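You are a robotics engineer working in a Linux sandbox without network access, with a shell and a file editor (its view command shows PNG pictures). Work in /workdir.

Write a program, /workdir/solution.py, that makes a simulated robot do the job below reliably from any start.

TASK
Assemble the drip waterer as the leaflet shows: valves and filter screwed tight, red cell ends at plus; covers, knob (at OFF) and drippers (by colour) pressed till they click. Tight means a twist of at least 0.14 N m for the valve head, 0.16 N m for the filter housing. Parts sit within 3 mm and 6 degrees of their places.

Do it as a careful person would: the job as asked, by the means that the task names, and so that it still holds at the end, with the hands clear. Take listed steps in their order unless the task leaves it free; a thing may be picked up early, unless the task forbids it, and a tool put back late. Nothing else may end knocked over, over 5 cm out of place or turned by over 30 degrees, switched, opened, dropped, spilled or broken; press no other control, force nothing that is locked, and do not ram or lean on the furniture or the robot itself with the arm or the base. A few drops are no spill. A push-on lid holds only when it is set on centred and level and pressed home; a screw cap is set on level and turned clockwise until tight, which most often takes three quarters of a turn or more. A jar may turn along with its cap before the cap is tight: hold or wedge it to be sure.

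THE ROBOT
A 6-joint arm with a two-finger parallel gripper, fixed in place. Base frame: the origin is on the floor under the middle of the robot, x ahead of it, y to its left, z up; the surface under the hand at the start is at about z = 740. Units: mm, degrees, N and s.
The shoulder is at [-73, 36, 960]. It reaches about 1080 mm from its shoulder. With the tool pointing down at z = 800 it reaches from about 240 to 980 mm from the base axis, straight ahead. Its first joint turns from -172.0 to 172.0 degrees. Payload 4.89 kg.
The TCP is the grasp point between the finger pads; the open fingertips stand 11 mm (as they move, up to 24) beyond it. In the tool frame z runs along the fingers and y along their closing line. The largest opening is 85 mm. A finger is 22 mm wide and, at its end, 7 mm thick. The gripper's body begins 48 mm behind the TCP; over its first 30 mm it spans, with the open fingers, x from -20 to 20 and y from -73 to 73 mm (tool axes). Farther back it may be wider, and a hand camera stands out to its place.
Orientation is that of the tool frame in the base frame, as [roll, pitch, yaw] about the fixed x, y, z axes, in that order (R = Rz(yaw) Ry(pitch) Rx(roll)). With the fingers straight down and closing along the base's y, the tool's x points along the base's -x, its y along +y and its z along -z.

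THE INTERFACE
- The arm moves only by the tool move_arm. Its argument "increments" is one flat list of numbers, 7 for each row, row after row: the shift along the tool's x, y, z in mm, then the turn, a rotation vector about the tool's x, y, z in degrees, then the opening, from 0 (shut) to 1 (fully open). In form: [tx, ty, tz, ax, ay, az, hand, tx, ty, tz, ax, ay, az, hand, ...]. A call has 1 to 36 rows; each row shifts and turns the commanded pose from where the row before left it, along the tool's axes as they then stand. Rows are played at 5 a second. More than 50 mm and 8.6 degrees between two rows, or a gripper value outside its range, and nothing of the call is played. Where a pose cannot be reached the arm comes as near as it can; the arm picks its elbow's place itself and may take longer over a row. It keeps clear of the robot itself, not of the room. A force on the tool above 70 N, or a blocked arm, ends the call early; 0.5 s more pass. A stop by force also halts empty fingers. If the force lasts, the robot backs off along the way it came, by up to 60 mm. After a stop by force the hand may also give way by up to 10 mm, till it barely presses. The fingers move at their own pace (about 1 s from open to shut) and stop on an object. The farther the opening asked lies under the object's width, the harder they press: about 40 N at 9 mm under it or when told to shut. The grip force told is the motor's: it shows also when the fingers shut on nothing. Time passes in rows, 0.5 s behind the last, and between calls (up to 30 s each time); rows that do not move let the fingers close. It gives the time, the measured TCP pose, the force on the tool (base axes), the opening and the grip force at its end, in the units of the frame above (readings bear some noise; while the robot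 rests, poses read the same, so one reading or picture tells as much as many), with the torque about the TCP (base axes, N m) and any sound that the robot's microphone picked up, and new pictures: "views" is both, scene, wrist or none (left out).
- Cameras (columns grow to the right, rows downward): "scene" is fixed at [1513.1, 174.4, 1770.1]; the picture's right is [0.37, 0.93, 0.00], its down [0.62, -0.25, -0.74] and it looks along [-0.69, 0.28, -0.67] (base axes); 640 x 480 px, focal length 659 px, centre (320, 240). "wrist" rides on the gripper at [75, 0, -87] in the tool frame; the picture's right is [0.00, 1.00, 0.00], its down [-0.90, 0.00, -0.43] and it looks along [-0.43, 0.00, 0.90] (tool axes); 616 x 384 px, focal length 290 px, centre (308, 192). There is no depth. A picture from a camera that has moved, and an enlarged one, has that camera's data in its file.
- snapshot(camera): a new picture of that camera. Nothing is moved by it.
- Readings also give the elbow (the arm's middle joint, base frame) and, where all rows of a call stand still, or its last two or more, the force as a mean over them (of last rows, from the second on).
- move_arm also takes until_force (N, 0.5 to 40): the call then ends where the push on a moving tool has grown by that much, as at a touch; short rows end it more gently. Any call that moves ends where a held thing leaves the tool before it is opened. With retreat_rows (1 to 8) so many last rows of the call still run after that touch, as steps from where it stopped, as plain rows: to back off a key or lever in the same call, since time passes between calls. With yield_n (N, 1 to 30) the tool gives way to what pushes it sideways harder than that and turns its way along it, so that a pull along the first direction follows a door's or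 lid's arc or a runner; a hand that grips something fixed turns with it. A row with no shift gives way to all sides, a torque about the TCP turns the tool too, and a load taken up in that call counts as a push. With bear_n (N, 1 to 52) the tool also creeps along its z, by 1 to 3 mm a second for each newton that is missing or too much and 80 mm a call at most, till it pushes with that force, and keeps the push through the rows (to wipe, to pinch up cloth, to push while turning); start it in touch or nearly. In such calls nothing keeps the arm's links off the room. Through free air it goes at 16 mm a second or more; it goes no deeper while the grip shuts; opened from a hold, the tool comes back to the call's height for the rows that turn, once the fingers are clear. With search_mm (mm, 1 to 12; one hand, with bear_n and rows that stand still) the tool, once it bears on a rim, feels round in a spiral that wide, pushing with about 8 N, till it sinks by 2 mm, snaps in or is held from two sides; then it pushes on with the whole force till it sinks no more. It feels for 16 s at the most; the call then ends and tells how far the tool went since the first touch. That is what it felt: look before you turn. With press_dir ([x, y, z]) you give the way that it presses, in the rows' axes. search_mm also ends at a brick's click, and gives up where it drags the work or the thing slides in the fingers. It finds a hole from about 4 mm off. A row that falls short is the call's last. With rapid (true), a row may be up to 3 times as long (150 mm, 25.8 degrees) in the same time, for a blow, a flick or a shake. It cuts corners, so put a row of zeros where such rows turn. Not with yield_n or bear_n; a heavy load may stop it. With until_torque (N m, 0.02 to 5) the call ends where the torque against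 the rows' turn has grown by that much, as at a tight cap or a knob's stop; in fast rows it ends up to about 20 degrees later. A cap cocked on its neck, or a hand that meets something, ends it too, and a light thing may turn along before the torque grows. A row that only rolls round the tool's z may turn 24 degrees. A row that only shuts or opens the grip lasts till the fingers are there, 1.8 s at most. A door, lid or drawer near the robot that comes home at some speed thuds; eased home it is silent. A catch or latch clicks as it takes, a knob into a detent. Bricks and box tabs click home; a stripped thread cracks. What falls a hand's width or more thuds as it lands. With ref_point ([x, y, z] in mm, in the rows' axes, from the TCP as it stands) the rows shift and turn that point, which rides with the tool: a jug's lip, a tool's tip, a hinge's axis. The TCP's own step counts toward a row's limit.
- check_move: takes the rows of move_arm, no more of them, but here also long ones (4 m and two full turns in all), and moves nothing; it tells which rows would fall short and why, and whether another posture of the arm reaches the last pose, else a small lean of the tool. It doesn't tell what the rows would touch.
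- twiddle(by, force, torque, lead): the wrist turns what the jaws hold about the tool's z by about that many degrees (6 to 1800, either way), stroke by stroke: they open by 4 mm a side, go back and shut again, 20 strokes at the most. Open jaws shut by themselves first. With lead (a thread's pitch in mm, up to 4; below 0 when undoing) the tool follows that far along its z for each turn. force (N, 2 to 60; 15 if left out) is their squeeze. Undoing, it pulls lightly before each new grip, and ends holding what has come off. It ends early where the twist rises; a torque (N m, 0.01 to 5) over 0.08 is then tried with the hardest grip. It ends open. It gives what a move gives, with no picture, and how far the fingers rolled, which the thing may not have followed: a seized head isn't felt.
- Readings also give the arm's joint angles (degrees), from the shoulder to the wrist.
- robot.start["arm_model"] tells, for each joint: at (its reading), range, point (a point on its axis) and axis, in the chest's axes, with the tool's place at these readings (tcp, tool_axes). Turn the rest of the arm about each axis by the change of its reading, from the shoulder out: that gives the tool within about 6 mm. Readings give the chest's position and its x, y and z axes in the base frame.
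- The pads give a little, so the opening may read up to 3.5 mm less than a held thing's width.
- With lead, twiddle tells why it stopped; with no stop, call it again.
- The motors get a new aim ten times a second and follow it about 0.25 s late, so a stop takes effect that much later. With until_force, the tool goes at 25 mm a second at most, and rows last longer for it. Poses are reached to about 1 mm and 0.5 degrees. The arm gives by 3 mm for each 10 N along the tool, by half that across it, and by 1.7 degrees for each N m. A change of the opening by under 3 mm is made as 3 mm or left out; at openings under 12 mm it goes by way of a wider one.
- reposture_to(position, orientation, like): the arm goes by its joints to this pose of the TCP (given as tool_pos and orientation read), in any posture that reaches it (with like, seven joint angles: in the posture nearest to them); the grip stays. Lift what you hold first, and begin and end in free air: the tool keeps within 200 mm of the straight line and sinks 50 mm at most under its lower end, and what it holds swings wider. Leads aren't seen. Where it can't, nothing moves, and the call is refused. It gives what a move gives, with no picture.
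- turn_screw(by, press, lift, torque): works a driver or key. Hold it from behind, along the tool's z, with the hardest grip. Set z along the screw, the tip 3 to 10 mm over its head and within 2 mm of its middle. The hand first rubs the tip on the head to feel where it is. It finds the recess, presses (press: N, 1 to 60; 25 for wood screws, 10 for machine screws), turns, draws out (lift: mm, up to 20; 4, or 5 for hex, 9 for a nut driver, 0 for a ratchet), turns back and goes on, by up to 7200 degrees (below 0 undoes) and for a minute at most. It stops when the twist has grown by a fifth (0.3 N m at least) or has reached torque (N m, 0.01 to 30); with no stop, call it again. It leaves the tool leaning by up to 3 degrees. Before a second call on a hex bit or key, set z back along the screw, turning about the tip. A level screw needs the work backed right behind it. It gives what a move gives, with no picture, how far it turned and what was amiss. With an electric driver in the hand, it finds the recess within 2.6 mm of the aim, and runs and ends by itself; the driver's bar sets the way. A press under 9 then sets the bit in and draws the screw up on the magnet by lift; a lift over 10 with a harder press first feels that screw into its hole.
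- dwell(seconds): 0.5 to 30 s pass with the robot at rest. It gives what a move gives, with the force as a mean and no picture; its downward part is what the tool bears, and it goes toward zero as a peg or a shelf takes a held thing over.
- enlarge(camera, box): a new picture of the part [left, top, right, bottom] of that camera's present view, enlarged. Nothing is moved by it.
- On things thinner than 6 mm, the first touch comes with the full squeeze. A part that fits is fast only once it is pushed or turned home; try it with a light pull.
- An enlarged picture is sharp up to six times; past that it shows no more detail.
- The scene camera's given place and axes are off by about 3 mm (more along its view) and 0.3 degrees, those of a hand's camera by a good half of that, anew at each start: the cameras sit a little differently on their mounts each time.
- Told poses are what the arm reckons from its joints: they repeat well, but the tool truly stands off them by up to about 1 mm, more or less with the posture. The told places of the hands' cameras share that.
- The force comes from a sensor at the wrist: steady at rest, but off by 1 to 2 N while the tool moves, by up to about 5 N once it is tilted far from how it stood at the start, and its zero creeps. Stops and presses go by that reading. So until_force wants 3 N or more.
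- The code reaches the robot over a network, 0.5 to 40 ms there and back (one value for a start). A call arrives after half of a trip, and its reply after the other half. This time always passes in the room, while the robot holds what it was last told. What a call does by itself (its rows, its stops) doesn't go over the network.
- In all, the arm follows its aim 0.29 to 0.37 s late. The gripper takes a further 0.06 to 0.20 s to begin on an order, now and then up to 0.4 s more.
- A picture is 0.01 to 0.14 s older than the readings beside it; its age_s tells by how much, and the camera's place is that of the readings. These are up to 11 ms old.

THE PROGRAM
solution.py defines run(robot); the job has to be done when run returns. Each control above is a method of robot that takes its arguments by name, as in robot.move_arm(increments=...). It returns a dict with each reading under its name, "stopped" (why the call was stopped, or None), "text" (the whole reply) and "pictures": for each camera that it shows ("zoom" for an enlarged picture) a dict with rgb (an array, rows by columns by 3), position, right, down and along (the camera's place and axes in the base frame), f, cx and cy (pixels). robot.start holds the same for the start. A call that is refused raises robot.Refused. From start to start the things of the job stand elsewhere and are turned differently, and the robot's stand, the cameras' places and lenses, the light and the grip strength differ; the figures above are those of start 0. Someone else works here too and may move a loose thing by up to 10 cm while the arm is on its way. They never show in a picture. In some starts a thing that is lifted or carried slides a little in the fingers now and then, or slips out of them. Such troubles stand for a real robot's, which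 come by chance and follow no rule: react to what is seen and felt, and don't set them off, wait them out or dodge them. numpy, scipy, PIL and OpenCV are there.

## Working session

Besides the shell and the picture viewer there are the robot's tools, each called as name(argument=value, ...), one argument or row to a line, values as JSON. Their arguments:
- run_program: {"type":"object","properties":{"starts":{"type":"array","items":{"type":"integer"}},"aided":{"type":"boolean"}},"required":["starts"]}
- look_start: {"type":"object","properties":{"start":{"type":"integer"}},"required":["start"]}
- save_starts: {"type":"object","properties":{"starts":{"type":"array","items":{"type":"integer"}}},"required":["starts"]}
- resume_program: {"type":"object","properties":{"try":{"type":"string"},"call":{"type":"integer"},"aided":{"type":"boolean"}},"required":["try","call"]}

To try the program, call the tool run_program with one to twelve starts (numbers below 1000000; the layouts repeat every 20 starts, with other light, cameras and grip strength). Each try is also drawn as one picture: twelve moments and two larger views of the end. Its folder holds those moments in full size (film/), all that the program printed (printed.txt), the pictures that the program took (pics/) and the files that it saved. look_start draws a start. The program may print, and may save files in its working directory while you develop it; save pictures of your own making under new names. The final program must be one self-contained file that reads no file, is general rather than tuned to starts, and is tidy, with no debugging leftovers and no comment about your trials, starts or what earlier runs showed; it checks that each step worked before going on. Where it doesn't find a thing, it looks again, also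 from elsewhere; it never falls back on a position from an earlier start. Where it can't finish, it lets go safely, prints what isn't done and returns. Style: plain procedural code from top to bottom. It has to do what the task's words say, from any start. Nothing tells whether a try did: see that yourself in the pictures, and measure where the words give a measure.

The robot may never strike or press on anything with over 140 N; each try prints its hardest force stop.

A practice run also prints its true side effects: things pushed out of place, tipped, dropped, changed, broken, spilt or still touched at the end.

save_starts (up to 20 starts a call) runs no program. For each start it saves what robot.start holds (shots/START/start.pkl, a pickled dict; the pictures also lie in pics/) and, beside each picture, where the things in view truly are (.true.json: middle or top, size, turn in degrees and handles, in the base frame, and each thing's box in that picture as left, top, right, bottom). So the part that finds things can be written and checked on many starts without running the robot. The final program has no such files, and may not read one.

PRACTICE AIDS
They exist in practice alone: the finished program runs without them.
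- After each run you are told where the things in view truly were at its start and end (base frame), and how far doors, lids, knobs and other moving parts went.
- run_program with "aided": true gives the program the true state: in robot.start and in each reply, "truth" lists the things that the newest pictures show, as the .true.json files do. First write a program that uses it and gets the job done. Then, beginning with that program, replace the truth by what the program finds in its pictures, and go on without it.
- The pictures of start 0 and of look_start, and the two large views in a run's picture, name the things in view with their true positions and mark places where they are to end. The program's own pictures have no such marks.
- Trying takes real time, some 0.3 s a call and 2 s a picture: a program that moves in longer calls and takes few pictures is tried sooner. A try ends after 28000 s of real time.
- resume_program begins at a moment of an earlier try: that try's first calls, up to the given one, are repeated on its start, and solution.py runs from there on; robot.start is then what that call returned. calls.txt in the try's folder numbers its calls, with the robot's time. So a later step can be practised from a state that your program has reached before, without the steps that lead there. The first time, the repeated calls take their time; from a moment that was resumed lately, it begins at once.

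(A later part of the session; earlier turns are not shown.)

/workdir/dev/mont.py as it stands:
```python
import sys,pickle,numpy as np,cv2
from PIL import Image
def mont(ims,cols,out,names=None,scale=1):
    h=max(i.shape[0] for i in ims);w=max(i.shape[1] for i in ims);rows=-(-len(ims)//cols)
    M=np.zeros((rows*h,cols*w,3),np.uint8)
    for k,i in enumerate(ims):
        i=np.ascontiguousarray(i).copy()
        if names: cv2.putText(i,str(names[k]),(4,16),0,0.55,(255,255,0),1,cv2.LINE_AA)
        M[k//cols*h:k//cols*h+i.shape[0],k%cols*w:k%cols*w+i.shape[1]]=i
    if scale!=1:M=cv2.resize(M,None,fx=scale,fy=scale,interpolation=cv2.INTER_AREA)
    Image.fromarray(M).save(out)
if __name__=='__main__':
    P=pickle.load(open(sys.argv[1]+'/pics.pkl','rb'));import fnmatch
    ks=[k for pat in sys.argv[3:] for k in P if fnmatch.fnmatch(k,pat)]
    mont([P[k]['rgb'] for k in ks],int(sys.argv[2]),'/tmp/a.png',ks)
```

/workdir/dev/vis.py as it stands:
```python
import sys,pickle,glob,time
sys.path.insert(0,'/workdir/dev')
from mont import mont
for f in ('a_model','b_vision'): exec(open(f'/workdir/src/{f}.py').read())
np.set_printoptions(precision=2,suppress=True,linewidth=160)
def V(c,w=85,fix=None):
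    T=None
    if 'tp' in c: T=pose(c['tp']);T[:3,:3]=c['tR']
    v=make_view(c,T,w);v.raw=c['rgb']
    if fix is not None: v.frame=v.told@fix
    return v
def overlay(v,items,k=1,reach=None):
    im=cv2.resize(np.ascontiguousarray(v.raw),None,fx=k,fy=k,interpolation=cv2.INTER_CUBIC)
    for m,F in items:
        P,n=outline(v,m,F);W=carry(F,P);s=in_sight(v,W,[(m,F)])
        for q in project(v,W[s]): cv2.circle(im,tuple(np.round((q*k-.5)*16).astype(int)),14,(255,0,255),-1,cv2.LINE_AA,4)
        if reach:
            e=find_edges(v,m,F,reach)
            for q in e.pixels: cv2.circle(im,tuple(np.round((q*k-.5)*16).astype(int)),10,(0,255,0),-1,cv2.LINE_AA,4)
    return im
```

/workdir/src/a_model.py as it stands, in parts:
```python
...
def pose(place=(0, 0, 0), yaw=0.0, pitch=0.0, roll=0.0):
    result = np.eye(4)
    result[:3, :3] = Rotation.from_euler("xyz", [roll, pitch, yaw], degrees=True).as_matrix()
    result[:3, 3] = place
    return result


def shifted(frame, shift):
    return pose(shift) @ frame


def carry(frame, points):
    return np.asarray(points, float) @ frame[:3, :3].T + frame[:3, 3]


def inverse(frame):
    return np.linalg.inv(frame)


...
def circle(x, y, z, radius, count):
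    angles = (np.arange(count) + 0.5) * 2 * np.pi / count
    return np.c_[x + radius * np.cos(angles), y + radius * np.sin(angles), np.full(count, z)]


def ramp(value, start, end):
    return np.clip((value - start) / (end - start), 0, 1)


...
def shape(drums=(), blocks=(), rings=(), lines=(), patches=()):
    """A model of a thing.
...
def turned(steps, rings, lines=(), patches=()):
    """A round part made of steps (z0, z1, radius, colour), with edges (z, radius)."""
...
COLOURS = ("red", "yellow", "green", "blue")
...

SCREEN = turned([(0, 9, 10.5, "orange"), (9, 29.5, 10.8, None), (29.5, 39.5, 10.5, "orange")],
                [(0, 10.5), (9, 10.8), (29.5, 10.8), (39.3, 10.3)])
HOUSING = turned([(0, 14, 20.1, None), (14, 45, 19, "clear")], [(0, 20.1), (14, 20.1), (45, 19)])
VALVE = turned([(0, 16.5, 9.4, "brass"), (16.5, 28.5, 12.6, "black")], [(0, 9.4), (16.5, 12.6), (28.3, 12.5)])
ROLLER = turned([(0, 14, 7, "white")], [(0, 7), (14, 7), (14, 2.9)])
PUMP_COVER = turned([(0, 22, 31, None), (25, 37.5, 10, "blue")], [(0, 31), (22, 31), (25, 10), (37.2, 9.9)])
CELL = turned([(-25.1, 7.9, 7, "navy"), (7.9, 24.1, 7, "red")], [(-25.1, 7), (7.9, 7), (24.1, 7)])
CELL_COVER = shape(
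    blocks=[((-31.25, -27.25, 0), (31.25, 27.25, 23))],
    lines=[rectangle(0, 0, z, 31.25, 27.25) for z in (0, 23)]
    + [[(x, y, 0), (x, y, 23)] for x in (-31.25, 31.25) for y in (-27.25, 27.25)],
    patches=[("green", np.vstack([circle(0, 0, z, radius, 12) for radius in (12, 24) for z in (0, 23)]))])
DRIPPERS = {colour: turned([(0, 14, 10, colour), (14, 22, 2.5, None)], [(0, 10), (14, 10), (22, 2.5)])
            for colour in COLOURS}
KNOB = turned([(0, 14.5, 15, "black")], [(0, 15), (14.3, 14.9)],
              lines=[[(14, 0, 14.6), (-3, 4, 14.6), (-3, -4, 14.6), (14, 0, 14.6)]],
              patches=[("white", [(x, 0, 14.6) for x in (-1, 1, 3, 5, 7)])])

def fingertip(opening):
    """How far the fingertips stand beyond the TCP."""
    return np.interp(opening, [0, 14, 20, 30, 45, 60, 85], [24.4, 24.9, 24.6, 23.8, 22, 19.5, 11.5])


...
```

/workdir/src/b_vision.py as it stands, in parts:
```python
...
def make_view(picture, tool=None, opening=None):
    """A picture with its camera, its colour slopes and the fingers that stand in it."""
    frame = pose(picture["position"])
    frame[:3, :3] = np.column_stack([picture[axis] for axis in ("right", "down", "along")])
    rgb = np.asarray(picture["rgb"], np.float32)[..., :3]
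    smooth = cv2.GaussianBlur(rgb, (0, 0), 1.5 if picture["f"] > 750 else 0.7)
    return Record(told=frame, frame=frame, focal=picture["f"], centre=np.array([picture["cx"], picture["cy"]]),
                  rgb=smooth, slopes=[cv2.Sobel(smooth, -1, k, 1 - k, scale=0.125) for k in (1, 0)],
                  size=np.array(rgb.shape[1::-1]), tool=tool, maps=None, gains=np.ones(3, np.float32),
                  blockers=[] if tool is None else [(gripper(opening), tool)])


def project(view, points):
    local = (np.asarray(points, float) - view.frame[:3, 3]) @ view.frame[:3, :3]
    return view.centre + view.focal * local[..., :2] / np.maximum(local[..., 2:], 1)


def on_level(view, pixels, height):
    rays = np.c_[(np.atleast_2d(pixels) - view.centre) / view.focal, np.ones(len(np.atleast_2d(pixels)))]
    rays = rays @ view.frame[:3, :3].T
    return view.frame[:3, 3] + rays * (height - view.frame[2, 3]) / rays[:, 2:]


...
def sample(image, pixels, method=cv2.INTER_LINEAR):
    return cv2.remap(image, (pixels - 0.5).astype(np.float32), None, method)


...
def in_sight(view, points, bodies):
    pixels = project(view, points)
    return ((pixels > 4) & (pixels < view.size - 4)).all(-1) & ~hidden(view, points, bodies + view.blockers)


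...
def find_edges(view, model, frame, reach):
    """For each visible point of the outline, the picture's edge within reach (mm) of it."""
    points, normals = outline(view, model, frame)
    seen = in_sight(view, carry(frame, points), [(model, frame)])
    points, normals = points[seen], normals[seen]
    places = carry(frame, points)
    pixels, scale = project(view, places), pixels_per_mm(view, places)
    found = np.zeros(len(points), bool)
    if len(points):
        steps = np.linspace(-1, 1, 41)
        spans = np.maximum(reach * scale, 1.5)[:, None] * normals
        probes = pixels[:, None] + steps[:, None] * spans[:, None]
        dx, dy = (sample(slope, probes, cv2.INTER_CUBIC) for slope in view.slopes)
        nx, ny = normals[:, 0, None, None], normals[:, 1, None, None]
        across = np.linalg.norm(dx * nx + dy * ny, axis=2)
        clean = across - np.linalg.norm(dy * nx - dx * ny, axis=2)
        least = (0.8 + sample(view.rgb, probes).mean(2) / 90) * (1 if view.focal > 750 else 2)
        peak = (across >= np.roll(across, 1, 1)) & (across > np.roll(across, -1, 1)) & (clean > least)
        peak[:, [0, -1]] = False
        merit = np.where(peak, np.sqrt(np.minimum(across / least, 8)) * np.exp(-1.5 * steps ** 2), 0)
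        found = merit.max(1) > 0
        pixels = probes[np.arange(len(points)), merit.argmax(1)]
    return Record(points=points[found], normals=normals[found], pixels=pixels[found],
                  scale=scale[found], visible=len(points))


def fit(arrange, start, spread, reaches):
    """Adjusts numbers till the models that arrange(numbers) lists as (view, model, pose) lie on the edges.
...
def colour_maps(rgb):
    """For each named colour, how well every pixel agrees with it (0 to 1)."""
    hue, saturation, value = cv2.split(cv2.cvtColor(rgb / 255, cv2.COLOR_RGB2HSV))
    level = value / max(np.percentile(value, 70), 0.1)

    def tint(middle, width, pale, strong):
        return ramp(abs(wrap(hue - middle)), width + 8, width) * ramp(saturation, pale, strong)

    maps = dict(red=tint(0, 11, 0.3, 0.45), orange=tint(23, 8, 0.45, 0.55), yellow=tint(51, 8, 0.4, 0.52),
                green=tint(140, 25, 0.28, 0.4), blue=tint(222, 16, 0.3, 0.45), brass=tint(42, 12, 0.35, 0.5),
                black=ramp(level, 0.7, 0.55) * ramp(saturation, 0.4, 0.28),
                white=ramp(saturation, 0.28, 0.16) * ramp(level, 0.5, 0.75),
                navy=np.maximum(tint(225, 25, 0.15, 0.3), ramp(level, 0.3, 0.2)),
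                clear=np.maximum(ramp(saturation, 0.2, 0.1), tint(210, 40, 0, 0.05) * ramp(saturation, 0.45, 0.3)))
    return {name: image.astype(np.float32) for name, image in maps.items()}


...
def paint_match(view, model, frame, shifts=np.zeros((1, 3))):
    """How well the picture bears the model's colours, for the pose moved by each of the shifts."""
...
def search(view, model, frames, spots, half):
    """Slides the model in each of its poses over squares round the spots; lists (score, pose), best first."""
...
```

```bash
cd /workdir; cat >> dev/vis.py <<'E'
def calib(P):
    t=P['scene']['truth'][0]
    vs=[V(P[k]) for k in('c0','c1','c2')]
    B=pose(list(t['centre'][:2])+[770.2],t['yaw'])@pose((2,-2,0))
    def arr(x):
        for v in vs: v.frame=v.told@pose(x[4:7],*x[7:10])
        return [(v,BASE,B@pose(x[:3],x[3])) for v in vs]
    x,sup=fit(arr,np.zeros(10),[5,5,.01,2,3,3,4,.3,.3,.3],[6,4,2.5,1.5,1,.7])
    F=arr(x)[0][2];v=vs[0]
    g=np.median(sample(v.rgb,project(v,carry(F,[[(u,w,0) for u in range(-130,131,10) for w in (8,15)]])))[0],0)
    return F,pose(x[4:7],*x[7:10]),(g.mean()/g).astype(np.float32)
E
cat > dev/t_search.py <<'E'
exec(open('/workdir/dev/vis.py').read())
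LY=pose((0,0,7),pitch=90)
K=dict(screen=(SCREEN,[pose()],'left',1),housing=(HOUSING,[pose()],'left',1),valve=(VALVE,[pose()],'left',4),
 roller=(ROLLER,[pose()],'right',3),pcover=(PUMP_COVER,[pose()],'right',1),cell=(CELL,[pose(yaw=a)@LY for a in range(0,360,10)],'right',2),
 ccover=(CELL_COVER,[pose(yaw=a) for a in range(0,180,6)],'right',1),knob=(KNOB,[pose(yaw=a) for a in range(0,360,20)],'right',1))
for c in COLOURS:K[c]=(DRIPPERS[c],[pose()],'left',1)
res={k:[] for k in K};tm={k:0 for k in K}
for s in (0,1,2,3,4,5,6,7,8,9,10,15):
    P=pickle.load(open(f'runs/009_start{s}/pics.pkl','rb'));F,FIX,g=calib(P)
    vs={k:V(P[k],85,FIX) for k in('left','right')}
    for v in vs.values(): v.gains=g
    for k,(m,fr,side,n) in K.items():
        if len(sys.argv)>1 and k not in sys.argv[1:]:continue
        t0=time.time();v=vs[side];sg=-1 if side=='left' else 1
        spots=carry(F,[(sg*u,w,-28) for u in range(175,440,45) for w in range(-200,160,45)])
        spots=spots[in_sight(v,spots,[])]
        hits=search(v,m,fr,spots,22.5);out=[]
        for sc,T in hits:
            if any(np.linalg.norm(T[:3,3]-o[0][:3,3])<12 for o in out):continue
            out.append((T,sc))
            if len(out)>n:break
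        o2=[]
        for T,sc in out:
            a=lambda x:[(v,m,shifted(T,x[:3]-T[:3,3]*0)@np.eye(4) if 0 else pose(T[:3,3]+x[:3],x[3])@shifted(T,-T[:3,3]))]
            x,sup=fit(a,np.zeros(4),[2,2,2,5],[2.5,1.5,1]);T2=a(x)[0][2]
            o2.append((sc,sup[0],paint_match(v,m,T2)[0]))
        o2+=[(0,0,0)]*(n+1-len(o2));o2=np.array(o2);res[k].append(np.r_[o2[:n].min(0),o2[n]]);tm[k]+=time.time()-t0
for k in K:
    if res[k]:
        r=np.array(res[k]);print(k,round(tm[k]/12,2),'true min',r[:,:3].min(0),'med',np.median(r[:,:3],0),'false max',r[:,3:].max(0),'worst',r[:,0].argmin(),r[:,3].argmax())
E
python3 dev/t_search.py
```

```text
screen 0.11 true min [0. 0. 0.] med [0.34 0.69 0.55] false max [0.04 0.11 0.57] worst 4 9
housing 0.29 true min [0.31 0.28 0.95] med [0.4 0.5 1. ] false max [0.25 0.29 1.  ] worst 10 4
valve 0.13 true min [0.19 0.   0.  ] med [0.5  0.73 0.71] false max [0.22 0.33 0.93] worst 9 11
roller 0.18 true min [0.27 0.31 0.66] med [0.48 0.8  0.7 ] false max [0.34 0.35 1.  ] worst 9 10
pcover 0.05 true min [0.24 0.23 0.68] med [0.33 0.65 0.74] false max [0.12 0.21 0.4 ] worst 10 10
cell 2.57 true min [0.16 0.   0.  ] med [0.29 0.61 0.56] false max [0.21 0.5  0.17] worst 11 3
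ccover 1.57 true min [0.04 0.16 0.29] med [0.23 0.79 0.55] false max [0.25 0.48 0.68] worst 0 8
knob 3.82 true min [0.43 0.36 0.95] med [0.74 0.79 0.98] false max [0.32 0.35 1.  ] worst 3 3
red 0.05 true min [0.24 0.38 0.5 ] med [0.58 0.87 0.86] false max [0.03 0.19 0.41] worst 4 11
yellow 0.05 true min [0.45 0.84 0.76] med [0.57 0.88 0.85] false max [0.1  0.36 0.54] worst 10 1
green 0.05 true min [0.36 0.74 0.63] med [0.47 0.86 0.75] false max [0.07 0.29 0.43] worst 10 11
blue 0.05 true min [0.09 0.2  0.6 ] med [0.54 0.88 0.8 ] false max [0.07 0.32 0.61] worst 9 9
```

```bash
cd /workdir; python3 - <<'E'
exec(open('/workdir/dev/vis.py').read())
ims=[];ns=[]
for s,k in ((4,'left'),(9,'left'),(15,'left'),(9,'right'),(15,'right'),(10,'right'),(8,'right'),(3,'right')):
    P=pickle.load(open(f'runs/009_start{s}/pics.pkl','rb'));F,FIX,g=calib(P)
    im=np.clip(P[k]['rgb']*g,0,255).astype(np.uint8)[:330,130:490];ims.append(im);ns.append(f'{s} {g.round(2)}')
mont(ims,4,'/tmp/a.png',ns)
E
```

```text
(no output)
```

View /tmp/a.png

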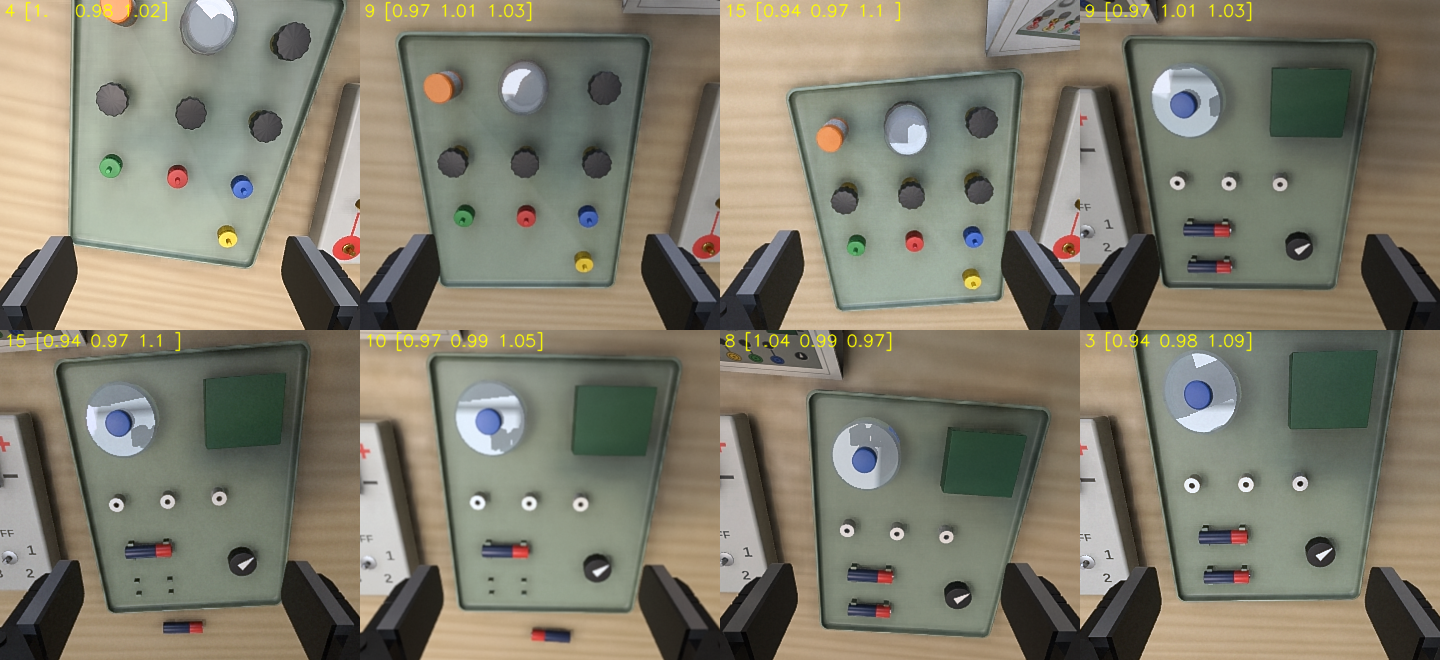

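```bash
cd /workdir; cat > dev/t_col.py <<'E'
exec(open('/workdir/dev/vis.py').read())
LY=pose((0,0,7),pitch=90)
K=dict(screen=(SCREEN,[pose()],'left',1),housing=(HOUSING,[pose()],'left',1),valve=(VALVE,[pose()],'left',3),
 roller=(ROLLER,[pose()],'right',3),pcover=(PUMP_COVER,[pose()],'right',1),cell=(CELL,[pose(yaw=a)@LY for a in (135,)],'right',1),
 ccover=(CELL_COVER,[pose(yaw=a) for a in (135,)],'right',1),knob=(KNOB,[pose(yaw=a) for a in range(0,360,30)],'right',1))
for c in COLOURS:K[c]=(DRIPPERS[c],[pose()],'left',1)
st={}
for s in (0,1,2,3,5,6,7,8,9,10,15):
    P=pickle.load(open(f'runs/009_start{s}/pics.pkl','rb'));F,FIX,g=calib(P)
    vs={k:V(P[k],85,FIX) for k in('left','right')}
    for v in vs.values():
        v.gains=g;v.hsv=cv2.cvtColor(v.rgb*g/255,cv2.COLOR_RGB2HSV);v.hsv[...,2]/=np.percentile(v.hsv[...,2],70);v.hsv[...,0]=(v.hsv[...,0]+40)%360-40
    for k,(m,fr,side,n) in K.items():
        v=vs[side];sg=-1 if side=='left' else 1
        spots=carry(F,[(sg*u,w,-26.2) for u in range(220,400,45) for w in range(-110,120,45)])
        T=search(v,m,fr,spots,22.5)[0][1]
        a=lambda x:[(v,m,pose(T[:3,3]+x[:3],x[3])@shifted(T,-T[:3,3]))]
        x,sup=fit(a,np.zeros(4),[2,2,.2,5],[2.5,1.5,1]);T=a(x)[0][2]
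        if sup[0]<.4: print(s,k,sup);continue
        for c,sp in m.patches:
            W=carry(T,sp);W=W[in_sight(v,W,[(m,T)])]
            if len(W)>2:st.setdefault((k,c),[]).append(sample(v.hsv,project(v,W)[None],cv2.INTER_NEAREST)[0])
        if k=='valve':
            st.setdefault(('tray',''),[]).append(sample(v.hsv,project(v,carry(T,circle(0,0,0,28,12)))[None])[0])
    st.setdefault(('table',''),[]).append(sample(v.hsv,project(v,carry(F,circle(470,0,-30,28,12)))[None])[0])
for k,a in st.items():
    a=np.vstack(a);print(k,len(a),*np.percentile(a,[10,30,50,70,90],axis=0).T)
E
python3 dev/t_col.py
```

```text
Traceback (most recent call last):
  File "/workdir/dev/t_col.py", line 16, in <module>
    T=search(v,m,fr,spots,22.5)[0][1]
      ~~~~~~~~~~~~~~~~~~~~~~~~~^^^
IndexError: list index out of range
```

```bash
cd /workdir; sed -i 's/        T=search(v,m,fr,spots,22.5)\[0\]\[1\]/        H=search(v,m,fr,spots,22.5)\n        if not H: print(s,k,"none");continue\n        T=H[0][1]/' dev/t_col.py; python3 dev/t_col.py
```

```text
0 ccover none
2 pcover [np.float64(0.3248407643312102)]
3 housing [np.float64(0.38271604938271603)]
6 pcover [np.float64(0.3146067415730337)]
7 housing [np.float64(0.29508196721311475)]
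7 ccover [np.float64(0.34099616858237547)]
9 screen [np.float64(0.38571428571428573)]
9 housing [np.float64(0.35714285714285715)]
9 blue [np.float64(0.2087912087912088)]
10 pcover [np.float64(0.2482758620689655)]
10 cell [np.float64(0.38)]
('screen', 'orange') 308 [22.46 23.23 24.25 25.53 39.12] [0.15 0.38 0.53 0.57 0.63] [0.48 0.66 0.9  1.14 1.26]
('housing', 'clear') 132 [ 97.65 191.99 215.19 216.84 220.02] [0.03 0.06 0.08 0.1  0.11] [0.45 0.56 0.77 0.81 0.88]
('valve', 'black') 230 [-13.63 101.02 147.96 240.48 280.19] [0.03 0.04 0.05 0.07 0.1 ] [0.22 0.31 0.35 0.38 0.42]
('tray', '') 132 [102.98 112.31 127.65 135.99 144.66] [0.07 0.08 0.08 0.09 0.1 ] [0.61 0.64 0.67 0.69 0.72]
('roller', 'white') 242 [  0.1   25.06  58.48  75.31 158.63] [0.01 0.03 0.04 0.07 0.1 ] [0.49 0.72 1.07 1.39 1.43]
('pcover', 'blue') 169 [219.88 221.41 223.63 225.11 226.39] [0.27 0.4  0.46 0.5  0.56] [0.47 0.75 1.   1.1  1.17]
('cell', 'navy') 122 [175.77 211.71 222.75 226.25 229.11] [0.09 0.17 0.27 0.34 0.4 ] [0.26 0.43 0.54 0.64 0.86]
('cell', 'red') 222 [ 0.52  3.15  6.78 11.19 98.97] [0.12 0.37 0.47 0.58 0.67] [0.52 0.71 0.89 1.01 1.24]
('knob', 'black') 238 [-18.3   25.46  83.5   97.26 286.46] [0.03 0.05 0.08 0.11 0.17] [0.15 0.28 0.32 0.36 0.46]
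('knob', 'white') 55 [-11.67  10.13  20.85 215.78 292.92] [0.01 0.02 0.02 0.04 0.05] [1.26 1.36 1.4  1.42 1.5 ]
('red', 'red') 228 [ 0.95  1.81  3.3   8.18 12.75] [0.35 0.51 0.59 0.62 0.66] [0.39 0.56 0.85 1.02 1.09]
('yellow', 'yellow') 230 [47.36 48.29 49.19 50.57 53.25] [0.4  0.55 0.65 0.69 0.76] [0.58 0.64 0.78 1.2  1.27]
('green', 'green') 225 [115.69 123.7  125.72 127.96 129.69] [0.23 0.37 0.42 0.44 0.51] [0.33 0.46 0.73 0.82 0.86]
('blue', 'blue') 216 [212.53 218.15 221.62 222.59 223.31] [0.25 0.42 0.57 0.6  0.65] [0.38 0.49 0.73 0.95 1.03]
('table', '') 132 [0. 0. 0. 0. 0.] [0. 0. 0. 0. 0.] [0. 0. 0. 0. 0.]
('ccover', 'green') 216 [134.75 137.54 140.09 142.84 146.05] [0.31 0.34 0.35 0.36 0.39] [0.42 0.43 0.45 0.46 0.49]
```

```bash
cd /workdir; python3 - <<'E'
s=open('src/b_vision.py').read()
a=s.index("    maps = dict(red=");b=s.index("    return {name: image")
s=s[:a]+'''    maps = dict(red=tint(1, 10, 0.25, 0.4), orange=tint(21, 6, 0.33, 0.48), yellow=tint(51, 7, 0.35, 0.5),
                green=tint(133, 20, 0.18, 0.3), blue=tint(222, 14, 0.22, 0.38), brass=tint(42, 12, 0.3, 0.45),
                black=ramp(level, 0.65, 0.5) * ramp(saturation, 0.33, 0.22),
                white=ramp(saturation, 0.25, 0.15) * ramp(level, 0.75, 1.0),
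                navy=np.maximum(tint(222, 25, 0.08, 0.2), ramp(level, 0.3, 0.2)),
                clear=ramp((rgb[..., 2] + 1) / (rgb[..., 1] + 1), 0.95, 0.99) * ramp(saturation, 0.4, 0.28))
'''+s[b:]
open('src/b_vision.py','w').write(s)
s=open('src/a_model.py').read()
s=s.replace('''ROLLER = turned([(0, 14, 7, "white")], [(0, 7), (14, 7), (14, 2.9)])''','''ROLLER = turned([(0, 14, 7, None)], [(0, 7), (0, 2.9), (14, 7), (14, 2.9)],
                patches=[("white", np.vstack([circle(0, 0, z, 5, 10) for z in (0, 14)]))])''')
open('src/a_model.py','w').write(s)
E
cat > dev/t_zoom.py <<'E'
exec(open('/workdir/dev/vis.py').read())
F,FIX=pickle.load(open('dev/s12.pkl','rb'))
P=pickle.load(open(f'runs/005_start12/pics.pkl','rb'))
LY=pose((0,0,7),pitch=90)
K=dict(screen=(SCREEN,[pose()]),housing=(HOUSING,[pose()]),valve=(VALVE,[pose()]),drip=(DRIPPERS['red'],[pose()]),
 roller=(ROLLER,[pose()]),pcover=(PUMP_COVER,[pose()]),cell=(CELL,[pose(yaw=a)@LY for a in range(0,360,10)]),
 bcover=(CELL_COVER,[pose(yaw=a) for a in range(0,180,6)]),knob=(KNOB,[pose(yaw=a) for a in range(0,360,20)]))
ims=[];ns=[];POS={}
for k,(m,fr) in K.items():
    vs=[V(P[f'{k}_{c}'],85,FIX) for c in 'abc' if f'{k}_{c}' in P]
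    c=on_level(vs[0],vs[0].size/2,755)[0];c[2]=744
    H=search(vs[0],m,fr,[c],18)
    T=H[0][1]
    a=lambda x:[(v,m,pose(T[:3,3]+x[:3],x[3])@shifted(T,-T[:3,3])) for v in vs]
    x,sup=fit(a,np.zeros(4),[2,2,2,5],[2.5,1.5,1,.6]);T=a(x)[0][2];POS[k]=T
    print(k,round(H[0][0],2),x,T[:3,3],np.round(sup,2),[paint_match(v,m,T)[0].round(2) for v in vs],[np.degrees(np.arccos(((v.frame[:3,3]-T[:3,3])/np.linalg.norm(v.frame[:3,3]-T[:3,3]))[2])).round() for v in vs])
    if k in sys.argv:
        for v in vs[:2]: ims.append(overlay(v,[(m,T)],1,1)[:,110:506]);ns.append(k)
pickle.dump(POS,open('dev/s12pos.pkl','wb'))
if ims:mont(ims,4,'/tmp/a.png',ns)
E
python3 dev/t_zoom.py screen housing pcover cell bcover knob
```

```text
screen 0.75 [-1.22 -0.65  0.13 -0.  ] [817.33  81.3  744.13] [0.87 0.89] [np.float64(0.78), np.float64(0.84)] [np.float64(6.0), np.float64(41.0)]
housing 0.5 [ 0.72 -0.29 -0.05  0.  ] [771.19 127.19 743.95] [0.74 0.64] [np.float64(0.82), np.float64(0.72)] [np.float64(6.0), np.float64(41.0)]
valve 0.49 [-0.55 -0.45  0.47  0.  ] [771.69 219.35 744.47] [0.83 0.88] [np.float64(0.71), np.float64(0.93)] [np.float64(6.0), np.float64(43.0)]
drip 0.77 [-1.15 -0.89 -0.48  0.01] [863.36 219.12 743.52] [0.99 0.98] [np.float64(0.71), np.float64(0.88)] [np.float64(6.0), np.float64(43.0)]
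roller 0.92 [ 0.21  0.04  0.4  -0.  ] [443.87 578.3  744.4 ] [0.96 0.99] [np.float64(1.0), np.float64(1.0)] [np.float64(7.0), np.float64(44.0)]
pcover 0.6 [-0.33 -0.83  0.57  0.02] [411.88 501.02 744.57] [0.47 0.75 0.65] [np.float64(0.76), np.float64(0.9), np.float64(0.86)] [np.float64(6.0), np.float64(43.0), np.float64(42.0)]
cell 0.36 [-0.09  0.19  0.29 -5.02] [502.47 601.64 751.29] [0.85 0.95] [np.float64(0.64), np.float64(0.88)] [np.float64(7.0), np.float64(46.0)]
bcover 0.54 [ 0.96 -0.27  0.37  3.02] [339.86 573.26 744.37] [0.93 0.98 0.9 ] [np.float64(0.82), np.float64(1.0), np.float64(0.34)] [np.float64(7.0), np.float64(46.0), np.float64(40.0)]
knob 0.82 [-0.57 -0.83  0.34 -5.5 ] [446.11 685.99 744.34] [0.95 0.84] [np.float64(0.77), np.float64(0.91)] [np.float64(6.0), np.float64(46.0)]
```

View /tmp/a.png

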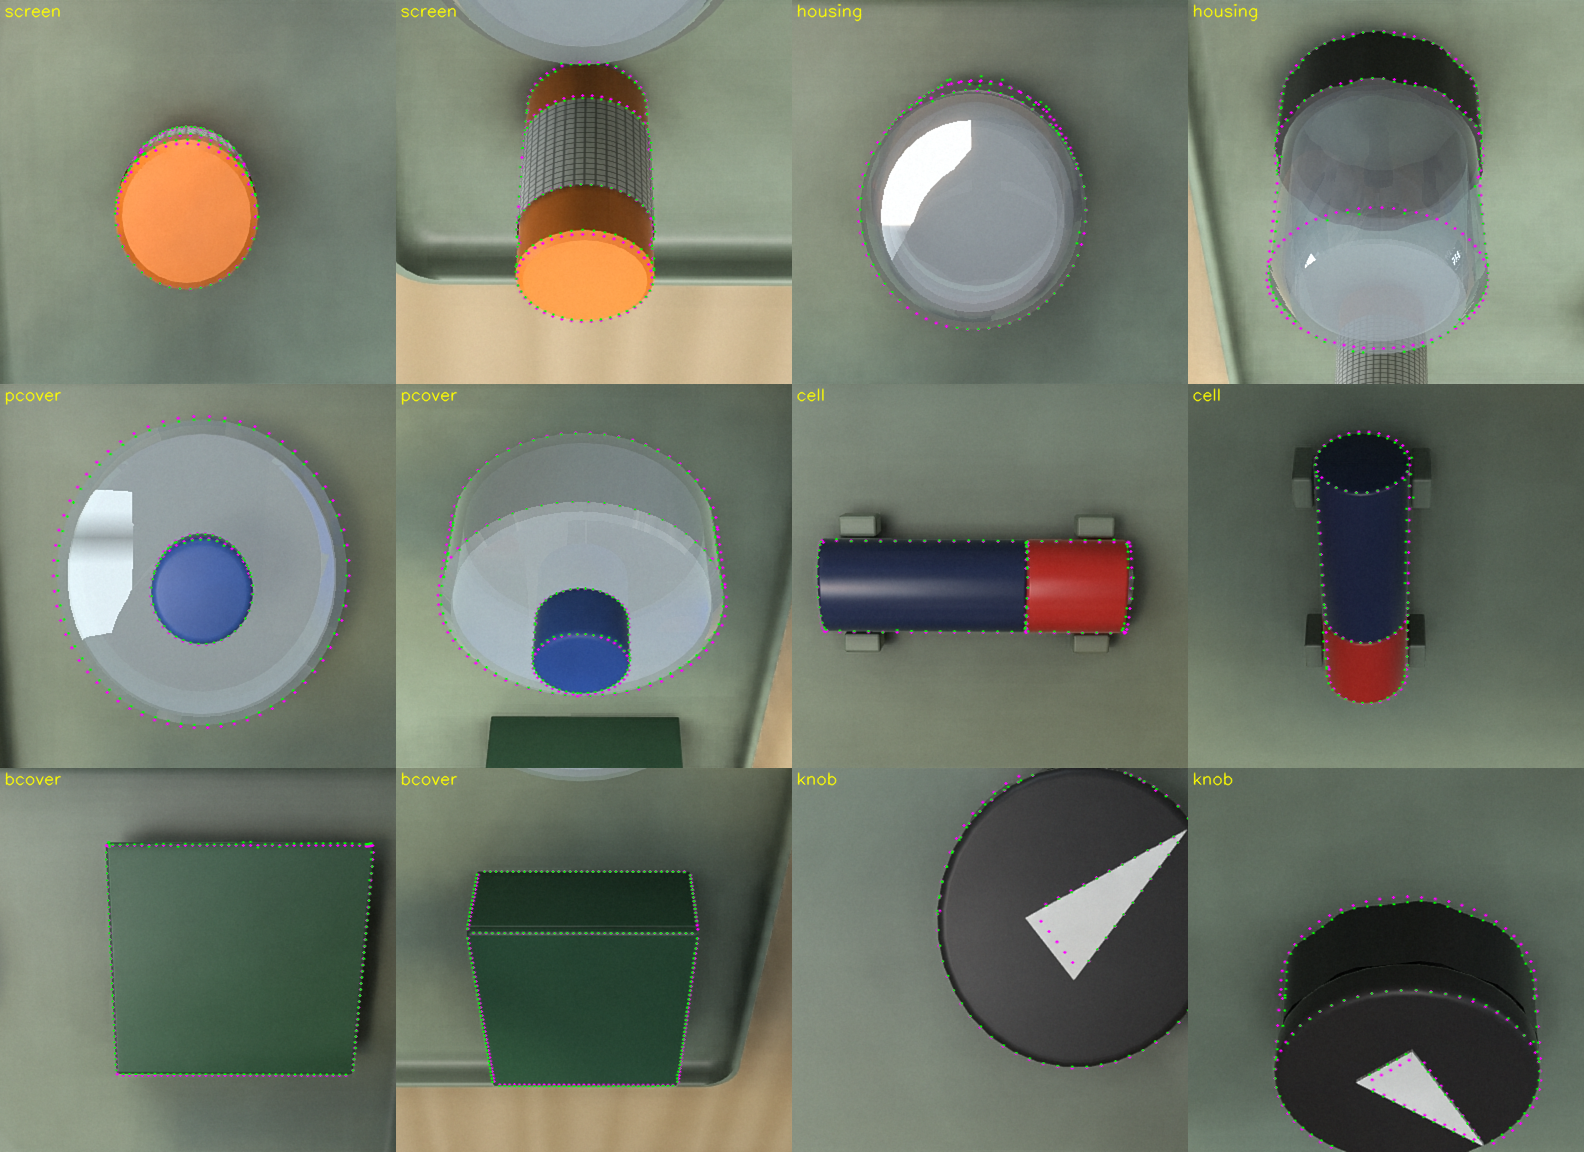

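```bash
cd /workdir; cat > dev/t_dim.py <<'E'
exec(open('/workdir/dev/vis.py').read())
F,FIX=pickle.load(open('dev/s12.pkl','rb'));POS=pickle.load(open('dev/s12pos.pkl','rb'))
P=pickle.load(open(f'runs/005_start12/pics.pkl','rb'))
K=dict(screen=(SCREEN,[(0,10.5),(9,10.8),(29.5,10.8),(39,10.5),(40,9.5)]),housing=(HOUSING,[(0,20.1),(14,20.1),(45,19),(49,15.5)]),
 valve=(VALVE,[(0,9.4),(16.5,12.6),(28.3,12.5)]),drip=(DRIPPERS['red'],[(0,10),(14,10),(22,2.5)]),roller=(ROLLER,[(0,7),(14,7),(14,2.9)]),
 pcover=(PUMP_COVER,[(0,31),(22,30.5),(25,28),(25,10),(37.2,9.9)]),knob=(KNOB,[(0,14.4),(11,15),(14.3,14.9)]),cell=(CELL,[(-25.1,7),(7.9,7),(24.1,7)]))
for k,(m,rings) in K.items():
    T=POS[k].copy();T[2,3]=744.2+7*(k=='cell')
    vs=[V(P[f'{k}_{c}'],85,FIX) for c in 'abc' if f'{k}_{c}' in P]
    a=lambda x:[(v,m,shifted(T,[x[0],x[1],0])) for v in vs[:1]]
    x,_=fit(a,[0,0],[1,1],[1,.6]);T=a(x)[0][2];o=[]
    import copy
    for z,r in rings:
        mm=copy.copy(m);s=shape(rings=[(0,0,z,r)]);mm.points,mm.tangents=s.points,s.tangents
        mm.drums=[];
        for v in vs:v.blockers=v.blockers[:1]+[(m,T)]
        a=lambda x:[(v,mm,T@pose((0,0,x[1]))@np.diag([1+x[0]/r,1+x[0]/r,1,1])) for v in vs]
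        x,s=fit(a,[0,0],[1,1],[1.2,.8,.5]);o.append(f'({z+x[1]:.1f},{r+x[0]:.1f}) {max(s):.2f}')
    print(k,*o)
T=POS['knob'];v=V(P['knob_a'],85,FIX)
w=v.rgb.mean(2)>150;w[:,:330]=0;n,l,st,c=cv2.connectedComponentsWithStats(w.astype(np.uint8));i=1+st[1:,4].argmax();ys,xs=np.nonzero(l==i)
Q=carry(inverse(T),on_level(v,np.c_[xs,ys]+.5,T[2,3]+14.5));print(cv2.minEnclosingTriangle(Q[:,None,:2].astype(np.float32))[1][:,0])
E
python3 dev/t_dim.py
```

```text
screen (0.3,10.5) 0.70 (9.6,10.9) 0.77 (29.6,10.9) 0.87 (38.7,10.6) 1.00 (39.7,9.5) 0.92
housing (-0.1,20.1) 0.94 (13.8,20.1) 0.92 (45.4,18.8) 0.89 (48.9,15.1) 0.92
valve (-0.2,9.5) 0.70 (17.1,12.8) 0.70 (28.6,12.5) 0.88
drip (-0.1,9.9) 0.73 (13.4,9.9) 1.00 (21.4,2.5) 0.40
roller (0.1,6.9) 0.50 (14.2,7.0) 0.93 (14.2,2.9) 0.40
pcover (0.0,30.7) 0.81 (22.0,30.4) 1.00 (24.4,27.8) 0.98 (25.2,9.9) 0.73 (37.0,9.9) 0.97
knob (0.0,14.4) 0.00 (10.7,14.9) 0.88 (14.2,14.8) 1.00
cell (-25.0,6.9) 0.87 (7.8,7.2) 0.67 (23.6,7.4) 0.43
[[-4.08  3.94]
 [13.95  0.04]
 [-4.   -4.12]]
```

```bash
cd /workdir; ls runs/008_start12 runs/008_start12/pics | head -24; head -c 700 runs/008_start12/calls.txt; grep -n -i "twiddle\|snap\|click" runs/008_start12/printed.txt | cut -c1-420 | head -8; python3 - <<'E'
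s=open('src/a_model.py').read()
a=s.index("SCREEN = ");b=s.index("CELL_COVER = ")
s=s[:a]+'''SCREEN = turned([(0, 9.5, 10.5, "orange"), (9.5, 29.6, 10.9, None), (29.6, 39.5, 10.5, "orange")],
                [(0, 10.5), (9.5, 10.9), (29.6, 10.9), (38.8, 10.55), (39.8, 9.5)])
HOUSING = turned([(0, 14, 20.1, None), (14, 45.4, 18.9, "clear")], [(0, 20.1), (13.9, 20.1), (45.4, 18.8)])
VALVE = turned([(0, 17, 9.5, "brass"), (17, 28.6, 12.6, "black")], [(0, 9.5), (17, 12.7), (28.6, 12.5)])
ROLLER = turned([(0, 14, 7, None)], [(0, 7), (0, 2.9), (14, 7), (14, 2.9)],
                patches=[("white", np.vstack([circle(0, 0, z, 5, 10) for z in (0, 14)]))])
PUMP_COVER = turned([(0, 22, 30.5, "clear"), (25, 37.3, 9.9, "blue")],
                    [(0, 30.7), (22, 30.4), (25.1, 9.9), (37, 9.9)])
CELL = turned([(-25, 7.9, 7, "navy"), (7.9, 24, 7, "red")], [(-25, 7), (7.9, 7), (24, 7)])
'''+s[b:]
a=s.index("DRIPPERS = ");b=s.index("def fingertip")
s=s[:a]+'''DRIPPERS = {colour: turned([(0, 14, 10, colour), (14, 22, 2.5, None)], [(0, 10), (13.8, 9.9), (21.8, 2.5)])
            for colour in COLOURS}
KNOB = turned([(0, 10.7, 14.3, None), (10.7, 14.4, 14.9, "black")], [(0, 14.3), (10.7, 14.9), (14.2, 14.8)],
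              lines=[[(14, 0, 14.5), (-4, 4, 14.5), (-4, -4, 14.5), (14, 0, 14.5)]],
              patches=[("white", [(x, 0, 14.5) for x in (-2, 0, 2, 4, 6, 8)])])


'''+s[b:]
open('src/a_model.py','w').write(s)
s=open('src/b_vision.py').read()
s=s.replace('1.5 if picture["f"] > 750 else 0.7','1.3 if enlarged else 0.7').replace("(1 if view.focal > 750 else 2)","(1 if view.enlarged else 2)")
s=s.replace('''    smooth = cv2.G''','''    enlarged = picture["f"] > rgb.shape[1]
    smooth = cv2.G''').replace("tool=tool, maps=None, gains","tool=tool, enlarged=enlarged, maps=None, gains")
open('src/b_vision.py','w').write(s)
E
python3 dev/t_search.py screen housing valve roller pcover red green blue yellow
cat > dev/t_hand.py <<'E'
exec(open('/workdir/dev/vis.py').read())
F,FIX=pickle.load(open('dev/s12.pkl','rb'))
P=pickle.load(open(f'runs/007_start12/pics.pkl','rb'));P.update(pickle.load(open(f'runs/008_start12/pics.pkl','rb')))
K=dict(screen=(SCREEN,22,21),housing=(HOUSING,24,37.5),valve=(VALVE,16,26),roller0=(ROLLER,5.5,14),roller1=(ROLLER,5.5,14),roller2=(ROLLER,5.5,14),pcover=(PUMP_COVER,27.5,20),cell0=(CELL,3,14))
ims=[]
for k,(m,th,w) in K.items():
    H=pose((0,0,th+fingertip(w)),roll=180)
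    if k=='cell0':H=H@pose((0,0,7),pitch=90)
    o=[]
    for c in 'hv':
        v=V(P[f'{k}_{c}'],w,FIX);piv=pose((0,0,15))
        a=lambda x:[(v,m,v.tool@piv@pose(x[:3],0,x[3])@inverse(piv)@H)]
        x,s=fit(a,np.zeros(4),[2,.5,2,4],[2,1.2,.8,.6]);T=a(x)[0][2]
        o+=[x,np.round(s,2),carry(inverse(v.tool),T[:3,3])-H[:3,3],'|']
        if c=='v' and k not in('roller1','roller2'):ims.append(overlay(v,[(m,T)],1,1)[:,110:506])
    print(k,*o)
mont(ims,3,'/tmp/a.png')
E
python3 dev/t_hand.py
```

```text
runs/008_start12:
calls.txt
film
film.png
pics
pics.pkl
printed.txt
solution.py

runs/008_start12/pics:
085_wrist.json
085_wrist.png
086_zoom.json
086_zoom.png
092_wrist.json
092_wrist.png
093_zoom.json
093_zoom.png
099_wrist.json
099_wrist.png
100_zoom.json
100_zoom.png
107_wrist.json
107_wrist.png
1 1.6 s move_arm
2 3.5 s move_arm
3 5.2 s move_arm
4 8.1 s move_arm
5 9.2 s move_arm
6 10.1 s move_arm
7 11.6 s move_arm
8 12.5 s move_arm
9 12.5 s snapshot
10 12.6 s enlarge
11 13.7 s move_arm
12 15.8 s move_arm
13 16.7 s move_arm
14 17.6 s move_arm
15 17.6 s snapshot
16 17.7 s enlarge
17 20.7 s move_arm
18 22.0 s move_arm
19 23.1 s move_arm
20 23.1 s snapshot
21 23.2 s enlarge
22 24.1 s move_arm
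23 25.8 s move_arm
24 26.9 s move_arm
25 27.8 s move_arm
26 29.3 s move_arm
27 30.2 s move_arm
28 30.3 s snapshot
29 30.3 s enlarge
30 31.4 s move_arm
31 33.1 s move_arm
32 34.0 s move_arm
33 34.9 s move_arm
34 35.0 s snapshot
35 35.0 s enlarge
36 40.9 s move_arm
37 97.9 s twiddle
38 124.5 s twiddl27:pcover push15 foot -0.5 324.4 [-24.   55.6  51.6] [179.8, 0.1, -130.7] F [-0.5, -1.6, -0.6] M [0.08, 0.11, 0.01] w 20.1 41.4 ['heard: snap', "stopped in row 12: the force on the tool changed by as much as was asked; the commanded pose now lies on the row's line, as far along as the tool got"]
screen 0.11 true min [0.01 0.06 0.27] med [0.39 0.61 0.67] false max [0.06 0.12 0.6 ] worst 4 1
housing 0.07 true min [0.27 0.29 0.7 ] med [0.39 0.48 0.94] false max [0.21 0.36 0.77] worst 2 11
valve 0.11 true min [0.19 0.   0.  ] med [0.48 0.71 0.71] false max [0.22 0.5  0.6 ] worst 9 11
roller 0.12 true min [0.23 0.31 0.61] med [0.63 0.79 1.  ] false max [0.34 0.47 1.  ] worst 9 10
pcover 0.09 true min [0.31 0.28 0.69] med [0.42 0.49 0.84] false max [0.1  0.21 0.6 ] worst 6 9
red 0.05 true min [0.25 0.37 0.5 ] med [0.6  0.88 0.89] false max [0.04 0.18 0.4 ] worst 4 11
yellow 0.05 true min [0.48 0.84 0.81] med [0.58 0.89 0.89] false max [0.11 0.34 0.56] worst 10 1
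green 0.05 true min [0.45 0.79 0.85] med [0.55 0.85 0.91] false max [0.08 0.3  0.5 ] worst 9 11
blue 0.05 true min [0.09 0.22 0.63] med [0.6  0.88 0.87] false max [0.07 0.33 0.64] worst 9 9
screen [-0.21  0.14 -0.44 -0.53] [0.93] [-0.5   0.14 -0.44] | [-0.1   0.33 -0.22 -0.37] [0.92] [-0.3   0.33 -0.22] |
housing [ 0.83 -0.19  0.6   0.02] [0.82] [ 0.84 -0.19  0.6 ] | [ 0.81 -0.    0.74 -0.4 ] [0.82] [ 0.59 -0.    0.74] |
valve [-0.45  0.31  0.76  1.26] [0.85] [0.1  0.31 0.76] | [-0.26  0.05  0.76  1.02] [0.83] [0.19 0.05 0.75] |
roller0 [-0.03 -0.    0.2  -0.21] [0.93] [-0.09 -0.    0.2 ] | [0.34 0.09 0.11 0.02] [0.9] [0.34 0.09 0.11] |
roller1 [ 0.58  0.11  0.43 -0.05] [0.88] [0.57 0.11 0.43] | [0.77 0.06 0.19 0.24] [0.9] [0.83 0.06 0.19] |
roller2 [ 0.1   0.23  0.39 -0.08] [0.81] [0.08 0.23 0.39] | [0.24 0.31 0.5  0.25] [0.87] [0.31 0.31 0.5 ] |
pcover [-0.73  0.2   0.25 -0.3 ] [0.88] [-0.92  0.2   0.24] | [-0.36 -0.17  0.02 -0.01] [0.88] [-0.36 -0.17  0.02] |
cell0 [-1.37  0.6  -0.17 -0.63] [0.91] [-1.43  0.6  -0.17] | [-1.43  0.36 -0.09 -0.47] [0.95] [-1.48  0.36 -0.09] |
```

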